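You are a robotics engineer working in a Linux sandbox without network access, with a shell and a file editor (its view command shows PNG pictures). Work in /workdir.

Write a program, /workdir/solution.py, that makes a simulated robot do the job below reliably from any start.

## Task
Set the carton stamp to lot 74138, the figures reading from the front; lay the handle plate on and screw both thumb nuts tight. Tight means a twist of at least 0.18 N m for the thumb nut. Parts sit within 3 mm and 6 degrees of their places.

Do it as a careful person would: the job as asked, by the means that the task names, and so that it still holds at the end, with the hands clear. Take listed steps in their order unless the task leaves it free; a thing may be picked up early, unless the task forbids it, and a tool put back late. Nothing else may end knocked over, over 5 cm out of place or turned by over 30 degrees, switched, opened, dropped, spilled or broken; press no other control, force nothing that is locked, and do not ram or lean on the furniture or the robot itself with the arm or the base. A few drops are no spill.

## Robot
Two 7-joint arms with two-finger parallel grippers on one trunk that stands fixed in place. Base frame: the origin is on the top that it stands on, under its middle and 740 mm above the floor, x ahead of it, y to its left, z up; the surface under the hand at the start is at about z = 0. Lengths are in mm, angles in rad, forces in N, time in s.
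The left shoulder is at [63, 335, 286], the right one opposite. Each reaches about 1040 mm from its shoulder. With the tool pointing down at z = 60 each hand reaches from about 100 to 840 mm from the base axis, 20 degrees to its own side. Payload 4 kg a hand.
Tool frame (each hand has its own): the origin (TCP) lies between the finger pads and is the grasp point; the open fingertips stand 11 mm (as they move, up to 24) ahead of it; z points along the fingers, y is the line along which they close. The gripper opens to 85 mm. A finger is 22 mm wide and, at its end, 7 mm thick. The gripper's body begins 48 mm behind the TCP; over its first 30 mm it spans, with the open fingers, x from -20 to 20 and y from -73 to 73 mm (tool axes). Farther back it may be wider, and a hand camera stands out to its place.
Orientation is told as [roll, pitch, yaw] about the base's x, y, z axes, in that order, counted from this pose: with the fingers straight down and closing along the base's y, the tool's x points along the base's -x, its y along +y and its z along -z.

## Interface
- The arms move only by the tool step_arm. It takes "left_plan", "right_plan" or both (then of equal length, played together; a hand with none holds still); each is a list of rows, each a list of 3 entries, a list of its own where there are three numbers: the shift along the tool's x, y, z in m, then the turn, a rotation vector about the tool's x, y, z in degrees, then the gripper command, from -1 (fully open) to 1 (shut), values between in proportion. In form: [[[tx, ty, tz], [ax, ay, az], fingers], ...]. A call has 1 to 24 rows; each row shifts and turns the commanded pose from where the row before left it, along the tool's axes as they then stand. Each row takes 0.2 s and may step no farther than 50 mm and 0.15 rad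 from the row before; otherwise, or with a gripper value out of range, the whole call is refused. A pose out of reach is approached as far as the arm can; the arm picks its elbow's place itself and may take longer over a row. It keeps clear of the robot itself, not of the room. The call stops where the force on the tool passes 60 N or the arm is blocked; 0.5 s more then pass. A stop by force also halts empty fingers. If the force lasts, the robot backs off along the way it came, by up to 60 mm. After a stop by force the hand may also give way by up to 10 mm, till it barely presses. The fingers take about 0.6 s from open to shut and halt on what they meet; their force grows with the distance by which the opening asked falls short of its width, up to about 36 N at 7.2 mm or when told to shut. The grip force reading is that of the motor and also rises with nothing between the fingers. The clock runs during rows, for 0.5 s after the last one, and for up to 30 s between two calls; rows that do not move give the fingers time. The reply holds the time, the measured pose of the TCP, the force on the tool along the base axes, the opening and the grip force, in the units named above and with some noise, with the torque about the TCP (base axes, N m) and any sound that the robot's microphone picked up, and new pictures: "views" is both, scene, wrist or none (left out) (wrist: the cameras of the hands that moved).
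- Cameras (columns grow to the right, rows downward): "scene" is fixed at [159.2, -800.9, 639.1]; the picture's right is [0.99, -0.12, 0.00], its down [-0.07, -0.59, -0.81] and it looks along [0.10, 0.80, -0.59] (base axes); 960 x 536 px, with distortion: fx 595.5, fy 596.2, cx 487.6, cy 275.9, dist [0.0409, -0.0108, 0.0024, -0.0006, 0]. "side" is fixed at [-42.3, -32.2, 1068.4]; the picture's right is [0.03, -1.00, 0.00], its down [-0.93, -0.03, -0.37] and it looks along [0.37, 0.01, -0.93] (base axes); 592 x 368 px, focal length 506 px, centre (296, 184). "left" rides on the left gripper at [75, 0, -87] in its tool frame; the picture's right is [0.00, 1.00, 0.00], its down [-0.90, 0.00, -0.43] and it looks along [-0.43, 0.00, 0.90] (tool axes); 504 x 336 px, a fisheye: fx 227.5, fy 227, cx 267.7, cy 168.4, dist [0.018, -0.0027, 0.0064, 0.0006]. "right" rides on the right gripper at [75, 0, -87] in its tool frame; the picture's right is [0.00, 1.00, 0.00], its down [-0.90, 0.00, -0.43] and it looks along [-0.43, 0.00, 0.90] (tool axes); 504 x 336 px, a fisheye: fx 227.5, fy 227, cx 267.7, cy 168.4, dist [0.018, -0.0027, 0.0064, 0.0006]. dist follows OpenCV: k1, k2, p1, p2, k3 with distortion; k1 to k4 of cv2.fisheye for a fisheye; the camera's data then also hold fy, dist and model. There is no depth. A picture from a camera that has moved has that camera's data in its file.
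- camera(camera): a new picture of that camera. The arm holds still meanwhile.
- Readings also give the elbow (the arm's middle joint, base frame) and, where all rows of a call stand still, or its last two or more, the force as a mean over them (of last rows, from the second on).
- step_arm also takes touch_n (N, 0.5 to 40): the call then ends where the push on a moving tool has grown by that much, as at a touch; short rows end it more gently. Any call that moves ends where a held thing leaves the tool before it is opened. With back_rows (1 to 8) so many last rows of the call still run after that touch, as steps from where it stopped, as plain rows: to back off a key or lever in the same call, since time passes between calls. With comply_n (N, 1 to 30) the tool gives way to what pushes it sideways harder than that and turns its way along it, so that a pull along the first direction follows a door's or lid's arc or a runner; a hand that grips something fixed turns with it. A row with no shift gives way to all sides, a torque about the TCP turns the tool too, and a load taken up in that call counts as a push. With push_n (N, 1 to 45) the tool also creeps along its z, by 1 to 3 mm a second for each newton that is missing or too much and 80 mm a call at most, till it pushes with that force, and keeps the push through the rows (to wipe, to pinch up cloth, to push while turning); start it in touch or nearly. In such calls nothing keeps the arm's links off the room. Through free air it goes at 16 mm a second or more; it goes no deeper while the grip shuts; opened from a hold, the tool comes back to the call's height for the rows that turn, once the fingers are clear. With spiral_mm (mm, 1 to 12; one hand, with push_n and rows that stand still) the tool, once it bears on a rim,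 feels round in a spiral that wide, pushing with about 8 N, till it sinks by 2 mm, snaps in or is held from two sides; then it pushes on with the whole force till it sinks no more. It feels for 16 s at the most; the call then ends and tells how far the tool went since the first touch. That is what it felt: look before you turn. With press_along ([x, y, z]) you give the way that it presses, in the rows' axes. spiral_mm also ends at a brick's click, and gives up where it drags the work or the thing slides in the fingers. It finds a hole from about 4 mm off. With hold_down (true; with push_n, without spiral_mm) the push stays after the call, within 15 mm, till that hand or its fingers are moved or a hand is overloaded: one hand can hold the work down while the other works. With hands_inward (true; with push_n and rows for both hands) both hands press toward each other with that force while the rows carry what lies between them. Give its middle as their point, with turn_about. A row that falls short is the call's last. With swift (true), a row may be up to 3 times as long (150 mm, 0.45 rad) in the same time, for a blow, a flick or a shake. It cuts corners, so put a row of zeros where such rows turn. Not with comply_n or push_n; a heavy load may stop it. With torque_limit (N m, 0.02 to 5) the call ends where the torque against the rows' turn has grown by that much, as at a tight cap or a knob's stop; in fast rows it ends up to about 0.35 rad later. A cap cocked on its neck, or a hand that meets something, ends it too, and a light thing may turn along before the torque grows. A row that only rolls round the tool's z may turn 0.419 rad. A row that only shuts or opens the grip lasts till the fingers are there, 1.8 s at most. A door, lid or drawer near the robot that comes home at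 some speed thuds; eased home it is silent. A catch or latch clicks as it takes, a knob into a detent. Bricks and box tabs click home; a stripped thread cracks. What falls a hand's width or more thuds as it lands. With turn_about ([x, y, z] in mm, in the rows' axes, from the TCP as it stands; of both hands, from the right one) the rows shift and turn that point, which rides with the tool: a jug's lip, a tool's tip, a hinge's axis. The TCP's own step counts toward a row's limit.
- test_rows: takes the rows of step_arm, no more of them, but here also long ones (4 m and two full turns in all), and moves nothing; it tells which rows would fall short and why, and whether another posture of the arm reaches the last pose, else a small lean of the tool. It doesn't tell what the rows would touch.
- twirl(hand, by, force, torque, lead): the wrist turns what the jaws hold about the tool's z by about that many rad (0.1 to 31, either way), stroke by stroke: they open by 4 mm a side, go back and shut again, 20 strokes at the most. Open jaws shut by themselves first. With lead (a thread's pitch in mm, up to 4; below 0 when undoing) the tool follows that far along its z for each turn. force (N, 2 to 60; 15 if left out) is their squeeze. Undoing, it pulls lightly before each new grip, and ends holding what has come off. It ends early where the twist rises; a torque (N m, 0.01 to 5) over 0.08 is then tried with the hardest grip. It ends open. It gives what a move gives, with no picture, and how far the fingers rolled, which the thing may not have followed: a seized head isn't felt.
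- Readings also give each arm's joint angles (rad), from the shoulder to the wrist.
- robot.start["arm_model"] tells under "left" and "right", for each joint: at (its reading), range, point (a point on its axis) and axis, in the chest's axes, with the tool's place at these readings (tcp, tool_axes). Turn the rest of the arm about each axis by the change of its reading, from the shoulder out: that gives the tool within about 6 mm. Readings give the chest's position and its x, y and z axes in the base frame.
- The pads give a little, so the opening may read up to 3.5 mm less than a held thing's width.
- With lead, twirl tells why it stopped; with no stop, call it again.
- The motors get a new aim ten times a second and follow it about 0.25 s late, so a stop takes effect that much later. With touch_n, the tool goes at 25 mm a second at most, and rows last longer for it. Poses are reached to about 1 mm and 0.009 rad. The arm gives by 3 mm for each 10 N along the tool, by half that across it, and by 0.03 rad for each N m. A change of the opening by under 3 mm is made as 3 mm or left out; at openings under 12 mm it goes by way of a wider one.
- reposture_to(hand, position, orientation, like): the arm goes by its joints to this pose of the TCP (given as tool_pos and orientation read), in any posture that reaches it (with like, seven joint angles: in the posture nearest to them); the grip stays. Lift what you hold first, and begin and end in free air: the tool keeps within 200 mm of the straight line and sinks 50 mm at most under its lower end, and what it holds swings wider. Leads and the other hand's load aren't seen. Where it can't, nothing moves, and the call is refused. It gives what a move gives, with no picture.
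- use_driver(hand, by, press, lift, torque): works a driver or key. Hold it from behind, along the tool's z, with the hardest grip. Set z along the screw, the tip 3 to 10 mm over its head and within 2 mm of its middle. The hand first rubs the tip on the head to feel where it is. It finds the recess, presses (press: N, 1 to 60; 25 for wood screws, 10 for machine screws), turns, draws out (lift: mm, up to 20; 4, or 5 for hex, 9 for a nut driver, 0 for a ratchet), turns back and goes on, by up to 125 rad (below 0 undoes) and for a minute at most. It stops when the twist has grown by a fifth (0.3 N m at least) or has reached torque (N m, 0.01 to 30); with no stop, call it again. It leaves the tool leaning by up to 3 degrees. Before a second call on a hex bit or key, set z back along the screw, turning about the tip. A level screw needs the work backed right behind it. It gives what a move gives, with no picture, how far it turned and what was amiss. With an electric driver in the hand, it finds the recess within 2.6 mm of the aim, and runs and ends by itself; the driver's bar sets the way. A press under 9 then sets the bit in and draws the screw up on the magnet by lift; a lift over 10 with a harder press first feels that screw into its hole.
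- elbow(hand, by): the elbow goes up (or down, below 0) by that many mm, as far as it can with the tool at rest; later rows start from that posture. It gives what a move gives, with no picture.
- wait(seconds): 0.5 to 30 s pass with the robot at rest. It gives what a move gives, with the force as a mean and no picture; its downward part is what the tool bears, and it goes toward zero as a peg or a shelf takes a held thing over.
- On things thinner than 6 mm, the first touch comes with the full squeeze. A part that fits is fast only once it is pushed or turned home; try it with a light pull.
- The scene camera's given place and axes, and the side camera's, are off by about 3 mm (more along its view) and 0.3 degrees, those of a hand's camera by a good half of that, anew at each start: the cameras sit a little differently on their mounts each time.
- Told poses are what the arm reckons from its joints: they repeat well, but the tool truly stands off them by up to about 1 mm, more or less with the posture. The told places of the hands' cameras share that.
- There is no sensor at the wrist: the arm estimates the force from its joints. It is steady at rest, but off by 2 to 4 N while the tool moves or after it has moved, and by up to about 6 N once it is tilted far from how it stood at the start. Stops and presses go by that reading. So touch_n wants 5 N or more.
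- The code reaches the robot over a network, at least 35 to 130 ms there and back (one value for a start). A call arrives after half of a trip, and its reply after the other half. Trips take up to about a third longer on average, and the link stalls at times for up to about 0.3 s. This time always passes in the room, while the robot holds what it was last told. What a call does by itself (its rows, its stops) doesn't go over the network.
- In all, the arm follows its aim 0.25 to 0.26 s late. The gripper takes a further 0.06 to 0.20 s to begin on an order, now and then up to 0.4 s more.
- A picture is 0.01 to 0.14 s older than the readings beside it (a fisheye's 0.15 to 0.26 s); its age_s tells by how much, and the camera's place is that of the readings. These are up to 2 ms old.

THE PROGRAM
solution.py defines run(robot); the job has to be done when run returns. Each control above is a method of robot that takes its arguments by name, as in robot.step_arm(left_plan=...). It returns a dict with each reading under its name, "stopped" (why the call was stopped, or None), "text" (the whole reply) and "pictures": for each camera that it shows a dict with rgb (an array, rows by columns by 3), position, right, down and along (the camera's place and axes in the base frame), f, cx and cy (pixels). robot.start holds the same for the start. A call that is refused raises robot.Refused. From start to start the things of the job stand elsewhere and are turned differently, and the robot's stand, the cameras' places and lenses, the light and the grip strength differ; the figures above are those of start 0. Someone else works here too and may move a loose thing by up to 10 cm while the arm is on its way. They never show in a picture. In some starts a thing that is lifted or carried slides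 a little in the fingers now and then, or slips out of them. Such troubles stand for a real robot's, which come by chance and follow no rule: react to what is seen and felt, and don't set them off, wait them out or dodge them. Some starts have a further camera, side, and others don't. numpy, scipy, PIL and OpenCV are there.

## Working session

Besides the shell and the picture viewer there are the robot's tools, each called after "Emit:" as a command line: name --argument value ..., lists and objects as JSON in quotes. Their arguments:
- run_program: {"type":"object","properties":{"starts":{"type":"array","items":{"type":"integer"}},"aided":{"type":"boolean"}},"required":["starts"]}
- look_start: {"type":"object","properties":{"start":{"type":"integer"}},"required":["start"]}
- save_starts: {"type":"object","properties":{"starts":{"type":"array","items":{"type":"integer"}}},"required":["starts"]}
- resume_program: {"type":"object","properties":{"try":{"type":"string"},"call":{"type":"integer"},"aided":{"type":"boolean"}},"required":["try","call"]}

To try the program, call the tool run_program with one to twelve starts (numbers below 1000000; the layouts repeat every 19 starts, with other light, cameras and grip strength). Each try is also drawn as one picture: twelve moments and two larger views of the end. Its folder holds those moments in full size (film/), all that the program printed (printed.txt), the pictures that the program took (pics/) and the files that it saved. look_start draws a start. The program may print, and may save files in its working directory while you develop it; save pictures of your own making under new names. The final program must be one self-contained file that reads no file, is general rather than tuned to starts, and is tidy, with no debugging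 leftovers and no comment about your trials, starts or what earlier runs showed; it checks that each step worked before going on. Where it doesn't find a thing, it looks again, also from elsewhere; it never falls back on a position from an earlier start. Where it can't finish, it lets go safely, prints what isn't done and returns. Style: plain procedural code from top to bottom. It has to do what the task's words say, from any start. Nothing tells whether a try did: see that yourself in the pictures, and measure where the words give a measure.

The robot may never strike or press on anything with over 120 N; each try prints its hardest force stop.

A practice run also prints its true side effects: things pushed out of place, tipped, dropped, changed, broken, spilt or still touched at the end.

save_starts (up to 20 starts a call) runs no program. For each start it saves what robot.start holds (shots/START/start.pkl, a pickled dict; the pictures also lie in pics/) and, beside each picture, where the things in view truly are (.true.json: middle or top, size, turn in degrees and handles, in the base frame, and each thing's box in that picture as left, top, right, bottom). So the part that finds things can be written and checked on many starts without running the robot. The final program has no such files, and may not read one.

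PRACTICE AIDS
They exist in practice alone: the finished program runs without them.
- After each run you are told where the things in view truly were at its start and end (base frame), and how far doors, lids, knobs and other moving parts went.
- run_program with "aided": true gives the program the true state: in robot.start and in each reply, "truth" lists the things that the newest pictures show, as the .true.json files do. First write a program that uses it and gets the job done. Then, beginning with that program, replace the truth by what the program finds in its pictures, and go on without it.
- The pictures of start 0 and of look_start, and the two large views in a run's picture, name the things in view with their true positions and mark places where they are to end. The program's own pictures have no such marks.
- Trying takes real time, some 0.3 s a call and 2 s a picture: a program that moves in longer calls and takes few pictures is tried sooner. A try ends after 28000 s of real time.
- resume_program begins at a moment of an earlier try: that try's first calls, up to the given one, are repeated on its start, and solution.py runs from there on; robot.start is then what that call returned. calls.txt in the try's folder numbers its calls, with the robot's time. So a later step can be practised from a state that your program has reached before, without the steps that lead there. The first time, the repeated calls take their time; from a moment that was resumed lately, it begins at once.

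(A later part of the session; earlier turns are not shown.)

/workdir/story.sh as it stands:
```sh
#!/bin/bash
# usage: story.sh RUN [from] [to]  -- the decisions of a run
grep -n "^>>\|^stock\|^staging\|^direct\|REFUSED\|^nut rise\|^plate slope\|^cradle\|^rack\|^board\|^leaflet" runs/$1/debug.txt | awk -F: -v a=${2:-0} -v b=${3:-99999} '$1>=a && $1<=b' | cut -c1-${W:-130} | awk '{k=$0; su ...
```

```bash
cd /workdir; cat dev/harness.py; for s in 6 7 12 14; do echo == $s; ./story.sh 013_start$s; done
```

```text
# ======== development harness (not part of the final program)
import pickle as _pk, time as _tm, traceback as _tb
np.set_printoptions(precision=2, suppress=True, linewidth=170)
_LOG = []
import builtins as _bi
_F = open('debug.txt', 'w')
def dbg(*a): _bi.print(*a, file=_F, flush=True)
def print(*a):
    dbg('>>', *a); _SAID.append(' '.join(map(str, a)))
    if _SAID.count(_SAID[-1]) < 3 and 'holder' in world: _STATES.append(_freeze(_SAID[-1]))
_STATES = []
def _freeze(why):
    import copy
    def slim(v): return {k: v[k] for k in ('hand','tool','gap','camera')}
    w = {k: v for k, v in world.items() if k not in ('views', 'things')}
    w['things'] = [dict(t, views=[slim(v) for v in t['views']]) for t in world['things']]; w['views'] = []
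    st = {h: dict(state[h], thing=state[h]['thing'] and dict(state[h]['thing'], views=[])) for h in HANDS}
    return copy.deepcopy(dict(why=why, call=_W.n, world=w, hands=st, readings={k: v for k, v in state['readings'].items() if k not in ('pictures', 'truth')}))
_keep_at = keep_at
def keep_at(step, tries):
    def logged():
        _STATES.append(_freeze('step')); return step()
    return _keep_at(logged, tries)
_SAID = []
_run, _snap = run, snap
def snap(hand):
    v = _snap(hand)
    _LOG.append(dict(view={k: v[k] for k in ('hand','tool','gap','rgb','focal','centre','dist','camera')}, joints={h: joints_of(h) for h in HANDS}, truth=_W.truth, call=_W.n, time=state["readings"]["time"], tag=_tb.extract_stack()[-2].name))
    return v
class _W:
    n = 0; truth = None
    def __init__(s, r): s.r = r; s.start = r.start; s.Refused = r.Refused
    def __getattr__(s, name):
        f = getattr(s.r, name)
        def g(**k):
            _W.n += 1
            try: out = f(**k)
            except s.r.Refused as e:
                dbg(f'   [{_W.n}] {name} REFUSED', e, *([k, joints_of(k['hand'])] if 'hand' in k else [])); raise
            if 'truth' in out: _W.truth = out['truth']
            if name == 'test_rows':
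                if 'short' in out['text']: dbg(f'   [{_W.n}] test', out['text'][:200])
            elif name != 'camera':
                h = k.get('hand') or ('left' if 'left_plan' in k else 'right' if 'right_plan' in k else 'right')
                extra = {a: b for a, b in k.items() if a not in ('left_plan', 'right_plan', 'hand', 'position', 'orientation', 'like')}
                known = ('left_', 'right_', 'chest', 'time', 'left joints', 'right joints', 'head')
                more = [l for l in out['text'].split('\n') if not l.startswith(known)]
                dbg(f'   [{_W.n}] t={out["time"]} {name} {h[0]} {extra or ""} p={out[h + "_tool_pos"]} o={out[h + "_orientation"]} gap={out[h + "_finger_gap"]} g={out[h + "_grasp_force"]} F={out[h + "_contact_force"]}', *[m[:260] for m in more], *([np.array(out[h + '_joint angles'])] if name in ('twirl', 'reposture_to') else []))
            return out
        return g
def run(robot):
    t0 = _tm.time()
    try: _run(_W(robot))
    finally:
        _bi.print('real', round(_tm.time() - t0), 'cpu', round(_tm.process_time()), '|', ' | '.join(_SAID[-2:])[-300:])
        _pk.dump(dict(states=_STATES, log=_LOG, start={k: v for k, v in robot.start.items() if k != 'pictures'}, pictures={h: p for h, p in robot.start.get('pictures', {}).items() if h in HANDS}), open('log.pkl', 'wb'))
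== 6
18:cradle [348.15 -70.56   0.47] -89.9 [0.56 0.71] [1.27 0.53]
19:board [ 339.32 -321.78    0.29] -91.1 [0.59 0.82] [1.41 0.77 0.69 0.76]
20:rack [332.05 184.48  -0.42] -90.0 [0.49 0.4 ] [0.89 0.64 0.64 0.56]
21:leaflet [493.66 -63.     1.88] -84.3 [0.55 0.41] [0.96 0.77 0.75 0.72 0.64 0.67]
29:stock plate [ 256.31 -481.39   16.01] 90 None 1.08 True
36:stock nut [ 333.39 -362.23   15.53] 0 None 2.17 True
43:stock nut [ 294.77 -236.97   15.53] 0 None 2.02 True
51:stock type [367.78 260.63  30.62] 0 0 1.18 True
57:stock type [367.82 110.7   30.65] 0 2 1.17 True
64:stock type [222.77 270.68   9.91] 91 None 1.15 True
69:stock type [297.8  110.74  30.62] 0 8 1.11 True
77:stock type [460.76 150.44  10.63] 90 None 1.11 True
83:stock type [297.5  260.46  30.64] 0 1 1.1 True
87:stock type [297.48 210.44  30.62] 0 5 1.06 True
91:stock type [477.2  197.    19.41] 180 None 0.87 True
92:direct type 8 right 0.6 45.7
126:direct type 1 right 0.4 45.7
160:staging type right 4.6 2.8 1 45.7 25.7 [220.    20.     9.65] 90.0 [1.29 0.  ]
187:staging type right 8.4 2.8 1 46.8 38.8 [200.   120.     9.65] 90.0 [0.51 0.  ]
215:staging type right 7.3 3.5 1 35.2 15.2 [ 220.   -140.     12.85] 90.0 [45. 45.]
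242:staging type right 2.2 2.0 1 45.7 25.7 [220.   20.   19.4] 0.0 [30. 60.]
269:direct type 3 right 0.4 45.7
320:staging type right 2.0 1.7 1 45.7 25.7 [220.   20.   19.4] 0.0 [30.51 60.  ]
348:direct type 4 right 1.6 45.7
383:staging type right 3.2 1.4 1 39.3 19.3 [220.  -80.   19.4] 0.0 [30. 60.]
410:direct type 7 right 1.0 45.7
451:>> a type is missing; looking over the table again
478:stock type [297.51 209.62  30.6 ] 0 5 1.14 True
484:stock type [367.21 109.73  30.58] 0 2 1.11 True
488:stock type [367.23 259.89  30.6 ] 0 0 1.02 True
496:stock type [347.4  -90.11  26.53] 0 3 0.7 True
497:staging plate right 7.2 3.3 1 52.0 32.0 [220.   -80.    15.33] 86.0 [0.   4.06]
528:staging plate left 6.6 2.4 1 52.0 32.0 [ 180. -180.   32.] 0.0 [30. 60.]
559:direct plate None left 0.6 52.0
593:direct nut None right 2.7 47.8
628:nut rise 8.40907580517981
661:nut rise 2.2971625870324957
662:direct nut None right 1.4 47.8
695:nut rise 2.2971625870324957
696:nut rise 8.201534566040024
715:nut rise 2.2971625870324957
716:nut rise 1.2851053334415923
717:nut rise 2.2971625870324957
718:nut rise 1.2851053334415923
769:plate slope -0.38920699204253373 [347.38 -69.49  78.36]
773:>> The stamp is set to lot 74138, with both nuts tight.
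== 7
17:cradle [348.76  30.1   -1.02] -90.0 [0.65 0.61] [1.26 0.44]
18:board [ 371.57 -256.56   -0.92] -88.9 [0.63 0.78] [1.41 0.76 0.72 0.63]
19:rack [333.1  285.34  -0.85] -89.8 [0.52 0.45] [0.97 0.65 0.69 0.65]
20:leaflet [487.18  24.16   1.32] -85.2 [0.62 0.48] [1.09 0.84 0.85 0.64 0.71 0.71]
31:stock plate [ 406.38 -254.83   50.02] 0 None 1.54 True
38:stock nut [ 249.1  -318.14    8.  ] 1 None 1.98 True
43:stock nut [ 296.78 -187.54   15.53] 0 None 1.82 True
51:stock type [207.29 162.36  10.51] 90 None 1.2 True
59:stock type [208.11 242.93   9.66] 90 3 1.14 True
65:stock type [297.55 310.12  30.61] 0 5 1.07 True
75:stock type [367.57 360.01  30.6 ] 0 0 1.06 True
81:stock type [367.58 310.01  30.57] 0 7 1.04 True
85:stock type [367.82 209.89  30.63] 0 2 1.01 True
89:stock type [298.35 360.19  30.59] 0 1 0.95 True
99:stock type [482.14 251.34  20.4 ] 169 None 0.8 True
100:direct type 7 left 0.5 45.7
134:staging type left 0.8 0.4 1 39.3 19.3 [220.   60.   19.4] 0.0 [15. 15.]
161:direct type 1 left 0.4 45.7
195:staging type right 3.6 1.9 1 45.7 25.7 [220.  100.   19.4] 0.0 [30.45 60.  ]
227:direct type 8 right 1.6 45.7
261:staging type right 8.4 1.5 1 45.7 25.7 [220.  100.   19.4] 0.0 [30. 60.]
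263:>> the right arm finds no way to another posture
264:staging type left 9.8 2.1 1 39.6 19.6 [220.   100.     9.65] 90.0 [41.16 60.  ]
295:staging type right 2.8 1.2 1 45.7 25.7 [220.  100.   19.4] 0.0 [30. 60.]
326:direct type 4 right 1.5 45.7
378:staging type right 8.5 2.6 1 45.7 25.7 [220.  100.   19.4] 0.0 [30. 60.]
380:>> the right arm finds no way to another posture
381:staging type right 9.5 2.4 1 45.7 25.7 [220.  100.   19.4] 0.0 [30. 60.]
382:>> the right arm finds no way to another posture
383:staging type right 10.2 4.9 1 45.7 25.7 [220.  120.   19.4] 0.0 [30. 60.]
384:>> the right arm finds no way to another posture
385:staging type right 11.5 5.2 1 45.7 25.7 [220.  120.   19.4] 0.0 [30. 60.]
386:>> the right arm finds no way to another posture
387:>> a type is missing; looking over the table again
423:stock type [208.03 242.69   9.7 ] 90 None 1.28 True
431:stock type [367.31 359.92  30.6 ] 0 0 1.09 True
436:stock type [297.45 309.93  30.63] 0 5 1.07 True
444:stock type [367.36 210.18  30.58] 0 2 1.0 True
475:stock type [347.18   8.93  26.5 ] 0 None 0.54 False
502:stock type [521.51 241.93  28.5 ] 22 None 0.48 False
528:stock type [ 399.98 -224.39   38.9 ] 20 None 0.35 False
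529:staging type right 9.9 1.3 1 45.7 25.7 [220.  100.   19.4] 0.0 [45. 45.]
560:direct type 3 right 1.4 45.7
599:>> a type is missing; looking over the table again
627:stock type [368.06 209.75  30.62] 0 2 1.09 True
635:stock type [298.28 309.76  30.59] 0 5 1.06 True
639:stock type [368.26 359.79  30.62] 0 0 1.05 True
664:stock type [388.41 276.08  27.4 ] 180 None 0.57 False
693:stock type [ 413.28 -233.35   32.84] 131 None 0.49 False
727:stock type [ 381.85 -278.79   52.27] 168 None 0.33 False
728:>> a type is missing; looking over the table again
759:stock type [297.93 309.9   30.61] 0 5 1.08 True
765:stock type [367.94 210.35  30.61] 0 2 1.07 True
769:stock type [368.14 359.96  30.6 ] 0 0 1.03 True
795:stock type [ 284.08 -201.31   24.11] 144 None 0.38 False
820:stock type [ 314.52 -220.81   27.4 ] 0 None 0.33 False
821:>> a type is missing; looking over the table again
851:stock type [297.62 310.19  30.57] 0 5 1.04 True
857:stock type [367.44 210.29  30.64] 0 2 0.97 True
863:stock type [367.78 360.63  30.61] 0 0 0.91 True
880:stock type [ 551.13 -181.98   19.4 ] 0 None 0.54 False
911:stock type [529.09 231.66  19.4 ] 0 None 0.5 False
936:stock type [ 317.33 -293.58   27.4 ] 0 None 0.34 False
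937:>> a type is missing; looking over the table again
966:stock type [367.36 359.86  30.63] 0 0 1.13 True
970:stock type [297.19 310.08  30.61] 0 5 1.1 True
976:stock type [367.11 210.02  30.6 ] 0 2 1.07 True
1013:stock type [347.21  50.3   26.51] 0 4 0.56 True
1014:direct plate None left 0.2 52.0
1047:direct nut None left 0.6 47.8
1082:nut rise 8.051167818480437
1101:nut rise 2.510225658910585
1102:direct nut None left 0.7 47.8
1135:nut rise 2.510225658910585
1136:nut rise 8.54095775980872
1167:nut rise 2.510225658910585
1168:nut rise 2.283175744991844
1169:nut rise 2.510225658910585
1170:nut rise 2.283175744991844
1221:plate slope 0.11462721569054553 [347.94  31.23  78.17]
1225:>> The stamp is set to lot 74138, with both nuts tight.
== 12
18:cradle [247.14 -21.16  -0.95] -89.8 [0.56 0.72] [1.28 0.55]
19:board [ 243.34 -307.46   -0.84] -94.6 [0.54 0.74] [1.27 0.72 0.76 0.56]
20:rack [232.46 233.72  -1.21] -90.1 [0.53 0.37] [0.9  0.62 0.64 0.44]
21:leaflet [383.85  73.82  -0.09] -82.1 [0.49 0.45] [0.94 0.75 0.77 0.69 0.47 0.31]
29:stock plate [ 196.6  -404.17   40.  ] 0 None 1.37 True
36:stock nut [ 265.95 -195.89   13.1 ] 49 None 2.1 True
39:stock nut [ 317.96 -260.1    16.77] 1 None 1.82 True
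47:stock type [334.11 237.29   9.64] 90 None 1.22 True
51:stock type [310.61 158.74  19.4 ] 0 4 1.19 True
57:stock type [267.95 159.64  30.54] 0 2 1.17 True
65:stock type [301.84 349.68  19.36] 0 1 1.13 True
70:stock type [268.46 309.77  30.55] 0 0 1.11 True
74:stock type [198.06 160.06  30.58] 0 8 1.04 True
80:stock type [198.33 259.84  30.56] 0 5 0.95 True
86:stock type [179.78 406.63  12.82] 90 None 0.87 True
87:direct type 4 right 1.2 45.7
121:staging type right 1.6 1.5 1 39.3 19.3 [ 400.  -260.    19.4] 0.0 [15. 15.]
148:direct type 8 right 0.5 45.7
182:direct type 1 right 1.1 45.7
217:staging type right 6.4 2.4 1 33.6 19.6 [ 400.   -260.      9.65] 90.0 [0. 0.]
244:staging type right 13.8 2.0 2 39.3 19.3 [ 400.   -360.     12.85] 90.0 [15. 15.]
246:>> the right arm finds no way to another posture
247:staging type right 1.9 0.7 1 45.7 25.7 [ 400.  -260.    19.4] 0.0 [30. 60.]
274:direct type 7 right 0.7 45.7
308:staging type right 12.9 3.1 1 39.3 19.3 [ 400.   -260.     12.85] 90.0 [15. 15.]
310:>> the right arm finds no way to another posture
311:staging type right 14.4 4.1 1 39.3 19.3 [ 380.   -260.     12.85] 90.0 [15. 15.]
312:>> the right arm finds no way to another posture
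313:staging type right 13.3 3.6 1 39.3 19.3 [ 400.   -260.     12.85] 90.0 [15. 15.]
314:>> the right arm finds no way to another posture
315:staging type right 14.9 6.2 2 39.3 19.3 [ 420.   -260.     12.85] 90.0 [15. 15.]
316:>> the right arm finds no way to another posture
317:>> a type is missing; looking over the table again
351:stock type [268.22 309.47  30.57] 0 0 1.17 True
357:stock type [267.3  159.5   30.59] 0 2 1.12 True
363:stock type [179.73 406.29  12.85] 90 None 1.09 True
369:stock type [197.65 259.95  30.57] 0 5 0.98 True
370:staging type right 12.3 2.1 1 39.3 19.3 [ 400.   -260.     12.85] 90.0 [15. 15.]
372:>> the right arm finds no way to another posture
373:staging type right 13.3 3.6 1 39.3 19.3 [ 400.   -260.     12.85] 90.0 [15. 15.]
374:>> the right arm finds no way to another posture
375:staging type right 13.6 4.7 1 39.3 19.3 [ 400.   -260.     12.85] 90.0 [15. 15.]
376:>> the right arm finds no way to another posture
377:staging type right 14.3 4.3 1 39.3 19.3 [ 380.   -260.     12.85] 90.0 [15. 15.]
378:>> the right arm finds no way to another posture
379:staging type right 15.5 5.2 1 39.3 19.3 [ 380.   -280.     12.85] 90.0 [15. 15.]
380:>> the right arm finds no way to another posture
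381:>> a type is missing; looking over the table again
409:stock type [267.41 159.48  30.59] 0 2 0.99 True
417:stock type [267.72 309.32  30.63] 0 0 0.92 True
421:stock type [197.65 259.42  30.62] 0 5 0.91 True
434:stock type [179.82 406.09  12.86] 90 None 0.76 True
435:staging type right 12.4 2.7 1 39.3 19.3 [ 400.   -260.     12.85] 90.0 [15. 15.]
437:>> the right arm finds no way to another posture
438:staging type right 13.5 3.1 1 39.3 19.3 [ 400.   -260.     12.85] 90.0 [15. 15.]
439:>> the right arm finds no way to another posture
440:staging type right 13.1 3.2 1 39.3 19.3 [ 400.   -260.     12.85] 90.0 [15. 15.]
441:>> the right arm finds no way to another posture
442:staging type right 13.5 4.9 1 39.3 19.3 [ 440.   -240.     12.85] 90.0 [15. 15.]
443:>> the right arm finds no way to another posture
444:staging type right 13.6 5.0 1 39.3 19.3 [ 420.   -260.     12.85] 90.0 [15. 15.]
445:>> the right arm finds no way to another posture
446:>> a type is missing; looking over the table again
480:stock type [268.05 309.76  30.58] 0 0 1.13 True
486:stock type [197.72 260.15  30.56] 0 5 1.04 True
498:stock type [179.36 406.19  11.9 ] 91 None 1.03 True
504:stock type [267.83 160.21  30.58] 0 2 1.0 True
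505:staging type right 12.1 2.0 1 39.3 19.3 [ 400.   -260.     12.85] 90.0 [14.28 15.  ]
507:>> the right arm finds no way to another posture
508:staging type right 12.9 3.0 1 39.3 19.3 [ 400.   -260.     12.85] 90.0 [14.28 15.  ]
509:>> the right arm finds no way to another posture
510:staging type right 13.8 4.0 1 39.3 19.3 [ 400.   -260.     12.85] 90.0 [14.28 15.  ]
511:>> the right arm finds no way to another posture
512:staging type right 13.5 3.7 1 39.3 19.3 [ 400.   -260.     12.85] 90.0 [14.28 15.  ]
513:>> the right arm finds no way to another posture
514:staging type right 16.5 5.2 1 39.3 19.3 [ 380.   -260.     12.85] 90.0 [14.28 15.  ]
515:>> the right arm finds no way to another posture
516:>> a type is missing; looking over the table again
543:stock type [267.44 159.52  30.6 ] 0 2 1.05 True
551:stock type [197.87 259.65  30.61] 0 5 0.88 True
555:stock type [267.94 309.46  30.61] 0 0 0.87 True
567:stock type [179.67 406.15  12.87] 90 None 0.69 True
568:staging type right 12.3 2.9 1 39.3 19.3 [ 400.   -260.     12.85] 90.0 [15. 15.]
579:>> the right hand cannot bring the type where it is wanted
601:staging type right 14.5 3.6 2 39.3 19.3 [ 420.   -260.     12.85] 90.0 [15. 15.]
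605:>> the right arm finds no way to another posture
606:staging type right 15.3 4.4 1 39.3 19.3 [ 400.   -260.     12.85] 90.0 [15. 15.]
607:>> the right arm finds no way to another posture
608:staging type right 15.1 5.0 1 39.3 19.3 [ 380.   -260.     12.85] 90.0 [15. 15.]
609:>> the right arm finds no way to another posture
610:staging type right 16.9 6.8 1 39.3 19.3 [ 400.   -260.     12.85] 90.0 [15. 15.]
611:>> the right arm finds no way to another posture
612:>> a type is missing; looking over the table again
640:stock type [267.63 160.08  30.6 ] 0 2 1.12 True
648:stock type [267.91 309.8   30.58] 0 0 1.11 True
654:stock type [179.16 405.22  12.83] 90 None 1.1 True
662:stock type [197.89 259.22  30.56] 0 5 0.96 True
663:staging type right 12.6 2.4 1 39.3 19.3 [ 400.   -260.     12.85] 90.0 [15. 15.]
665:>> the right arm finds no way to another posture
666:staging type right 13.7 3.4 1 39.3 19.3 [ 380.   -260.     12.85] 90.0 [15. 15.]
667:>> the right arm finds no way to another posture
668:staging type right 14.2 3.8 1 39.3 19.3 [ 380.   -260.     12.85] 90.0 [15. 15.]
669:>> the right arm finds no way to another posture
670:staging type right 13.8 4.6 1 39.3 19.3 [ 380.   -280.     12.85] 90.0 [15. 15.]
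671:>> the right arm finds no way to another posture
672:staging type right 16.8 6.4 1 39.3 19.3 [ 420.   -260.     12.85] 90.0 [15. 15.]
673:>> the right arm finds no way to another posture
674:>> a type is missing; looking over the table again
705:stock type [197.72 259.65  30.6 ] 0 5 1.06 True
718:stock type [178.92 405.26  12.88] 90 None 1.02 True
726:stock type [267.79 159.81  30.56] 0 2 0.96 True
730:stock type [267.89 309.56  30.6 ] 0 0 0.93 True
731:staging type right 12.4 2.4 1 39.3 19.3 [ 400.   -260.     12.85] 90.0 [15. 15.]
742:>> the right hand cannot bring the type where it is wanted
751:>> the right arm finds no way to another posture
753:>> no camera can be brought to look there
771:staging type right 13.4 3.2 1 39.3 19.3 [ 420.   -260.     12.85] 90.0 [15. 15.]
773:>> the right arm finds no way to another posture
777:>> Not done: set the types to 74138; lay the handle plate on; screw the thumb nuts on; tighten the thumb nuts
== 14
18:cradle [ 347.69 -120.25   -0.62] -89.9 [0.57 0.69] [1.26 0.5 ]
19:board [ 342.6  -417.49   -0.25] -97.7 [0.56 0.73] [1.29 0.7  0.66 0.72]
20:rack [332.66 134.45  -0.76] -89.9 [0.49 0.32] [0.8  0.57 0.5  0.57]
21:leaflet [493.43 -21.     0.76] -81.5 [0.5  0.46] [0.96 0.59 0.54 0.7  0.74 0.68]
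29:stock plate [ 303.03 -342.94   40.05] 0 None 1.69 True
36:stock nut [ 428.33 -282.85    7.5 ] 0 None 1.93 True
43:stock nut [ 253.98 -436.31   10.53] 35 None 1.57 True
51:stock type [297.99 160.22  30.58] 0 5 1.22 True
59:stock type [212.81 209.22   9.68] 90 None 1.2 True
63:stock type [297.85 110.43  30.6 ] 0 3 1.18 True
69:stock type [367.97 160.19  30.59] 0 7 1.13 True
73:stock type [368.01 210.    30.61] 0 0 1.12 True
77:stock type [367.99  60.2   30.58] 0 2 1.07 True
83:stock type [327.33  21.08  19.45] 0 4 1.05 True
89:stock type [401.28 324.85  19.15] 178 None 0.81 True
90:direct type 3 right 0.6 45.7
124:direct type 7 right 0.4 45.7
158:direct type 4 right 0.5 45.7
192:staging type right 8.5 1.3 1 45.7 25.7 [220.  -80.   19.4] 0.0 [45. 45.]
219:direct type 8 right 1.1 45.7
253:staging type right 7.3 3.4 1 35.2 15.2 [ 220.   -100.     12.85] 90.0 [42.62 45.  ]
265:>> the right hand cannot bring the type where it is wanted
282:staging type right 8.5 4.2 1 35.2 15.2 [220.   -80.    12.85] 90.0 [30. 60.]
309:staging type left 2.9 2.1 1 39.3 19.3 [ 220.  -120.    19.4] 0.0 [36.83 45.  ]
341:direct type 1 left 1.7 45.7
389:direct plate None right 2.9 52.0
427:direct nut None right 0.7 47.8
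460:nut rise 7.981802180094988
486:nut rise 1.9757192253741565
487:staging nut right 4.2 2.3 1 47.8 27.8 [ 220.  -140.     7.5] 0.0 [18.25 45.  ]
499:>> the right hand did not get where it was sent (stopped in row 18 (right hand): the held thing left the tool; the commanded p
515:nut rise 1.9757192253741565
516:direct nut None left 2.6 47.8
554:nut rise 1.9757192253741565
555:nut rise 7.036890947989619
574:nut rise 1.9757192253741565
575:nut rise 0.2966649747514367
576:nut rise 1.9757192253741565
577:nut rise 0.2966649747514367
651:plate slope 0.07918863799146009 [ 349.28 -119.99   78.51]
654:>> The stamp is set to lot 74138, with both nuts tight.
```

```bash
cd /workdir; dmesg 2>/dev/null | tail -20; for s in 18 15 0 2; do echo == $s; wc -l runs/013_start$s/debug.txt; tail -2 runs/013_start$s/debug.txt | cut -c1-200; cat runs/013_start$s/printed.txt | tail -3; ls -la --time-style=full-iso runs/013_start$s | head; done
```

```text
== 18
82 runs/013_start18/debug.txt
figure 5 [0.95 0.82 1.33]
stock type [250.08 205.9   30.6 ] 0 5 1.05 True
total 128
drwxr-xr-x  4 agent agent   4096 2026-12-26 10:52:12.471171788 +0000 .
drwxr-xr-x 49 agent agent   4096 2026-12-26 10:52:10.183171705 +0000 ..
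drwxr-xr-x  2 agent agent   4096 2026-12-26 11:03:31.903196621 +0000 .link
-rw-r--r--  1 agent agent   7129 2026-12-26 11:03:46.655197160 +0000 debug.txt
drwxr-xr-x  2 agent agent   4096 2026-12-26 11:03:31.895196621 +0000 pics
-rw-r--r--  1 agent agent      0 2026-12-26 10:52:08.622452187 +0000 printed.txt
-rw-r--r--  1 agent agent 103612 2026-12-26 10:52:08.064701851 +0000 solution.py
== 15
131 runs/013_start15/debug.txt
   [124] t=221.6 step_arm r  p=[248.7, -149.8, 106.3] o=[-0.002, -0.004, -1.574] gap=25.9 g=38.3 F=[0.7, 0.6, -0.8]
   [125] t=223.0 wait r {'seconds': 0.5} p=[248.7, -149.8, 106.3] o=[-0.002, -0.004, -1.574] gap=25.9 g=39.0 F=[0.7, 0.6, -0.8]
total 140
drwxr-xr-x  4 agent agent   4096 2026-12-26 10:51:16.319169736 +0000 .
drwxr-xr-x 49 agent agent   4096 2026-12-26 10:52:10.183171705 +0000 ..
drwxr-xr-x  2 agent agent  12288 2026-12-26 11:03:37.959196842 +0000 .link
-rw-r--r--  1 agent agent  11616 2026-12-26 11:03:34.771196726 +0000 debug.txt
drwxr-xr-x  2 agent agent   4096 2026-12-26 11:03:37.919196841 +0000 pics
-rw-r--r--  1 agent agent      0 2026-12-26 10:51:15.703169714 +0000 printed.txt
-rw-r--r--  1 agent agent 103612 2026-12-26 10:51:15.213089311 +0000 solution.py
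== 0
472 runs/013_start0/debug.txt
   [477] t=748.2 step_arm l  p=[269.9, 264.9, 329.7] o=[-0.002, 0.002, 1.571] gap=85.3 g=0.0 F=[0.2, -1.3, -1.2]
   [478] t=749.5 wait r {'seconds': 0.5} p=[443.6, -328.6, 858.2] o=[1.267, -0.412, -1.447] gap=85.3 g=0.1 F=[-1.3, 4.0, 1.0]
total 208
drwxr-xr-x  4 agent agent   4096 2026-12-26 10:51:41.139170643 +0000 .
drwxr-xr-x 49 agent agent   4096 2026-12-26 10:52:10.183171705 +0000 ..
drwxr-xr-x  2 agent agent  28672 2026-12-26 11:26:10.503246277 +0000 .link
-rw-r--r--  1 agent agent  45927 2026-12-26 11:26:09.083246225 +0000 debug.txt
drwxr-xr-x  2 agent agent  12288 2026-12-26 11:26:10.495246277 +0000 pics
-rw-r--r--  1 agent agent      0 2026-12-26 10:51:40.415866999 +0000 printed.txt
-rw-r--r--  1 agent agent 103612 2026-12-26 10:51:39.865559082 +0000 solution.py
== 2
97 runs/013_start2/debug.txt
   [94] t=151.9 step_arm r  p=[207.8, 343.5, 67.1] o=[0.002, 0.355, -0.524] gap=85.2 g=0.1 F=[0.4, -1.7, 0.2]
   [95] t=153.2 wait r {'seconds': 0.5} p=[207.9, 343.3, 67.1] o=[0.0, 0.354, -0.527] gap=85.2 g=0.1 F=[0.8, -1.8, 0.6]
total 1428
drwxr-xr-x  4 agent agent    4096 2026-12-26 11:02:43.607194856 +0000 .
drwxr-xr-x 49 agent agent    4096 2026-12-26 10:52:10.183171705 +0000 ..
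-rw-r--r--  1 agent agent    1775 1970-01-01 00:00:00.000000000 +0000 calls.txt
-rw-r--r--  1 agent agent    8703 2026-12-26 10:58:29.479185568 +0000 debug.txt
drwxr-xr-x  2 agent agent    4096 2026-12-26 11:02:43.551194854 +0000 film
-rw-r--r--  1 agent agent 1319289 1970-01-01 00:00:00.000000000 +0000 film.png
drwxr-xr-x  2 agent agent    4096 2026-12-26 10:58:31.283185634 +0000 pics
-rw-r--r--  1 agent agent       0 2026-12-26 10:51:38.167170535 +0000 printed.txt
-rw-r--r--  1 agent agent  103612 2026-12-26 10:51:37.653996503 +0000 solution.py
```

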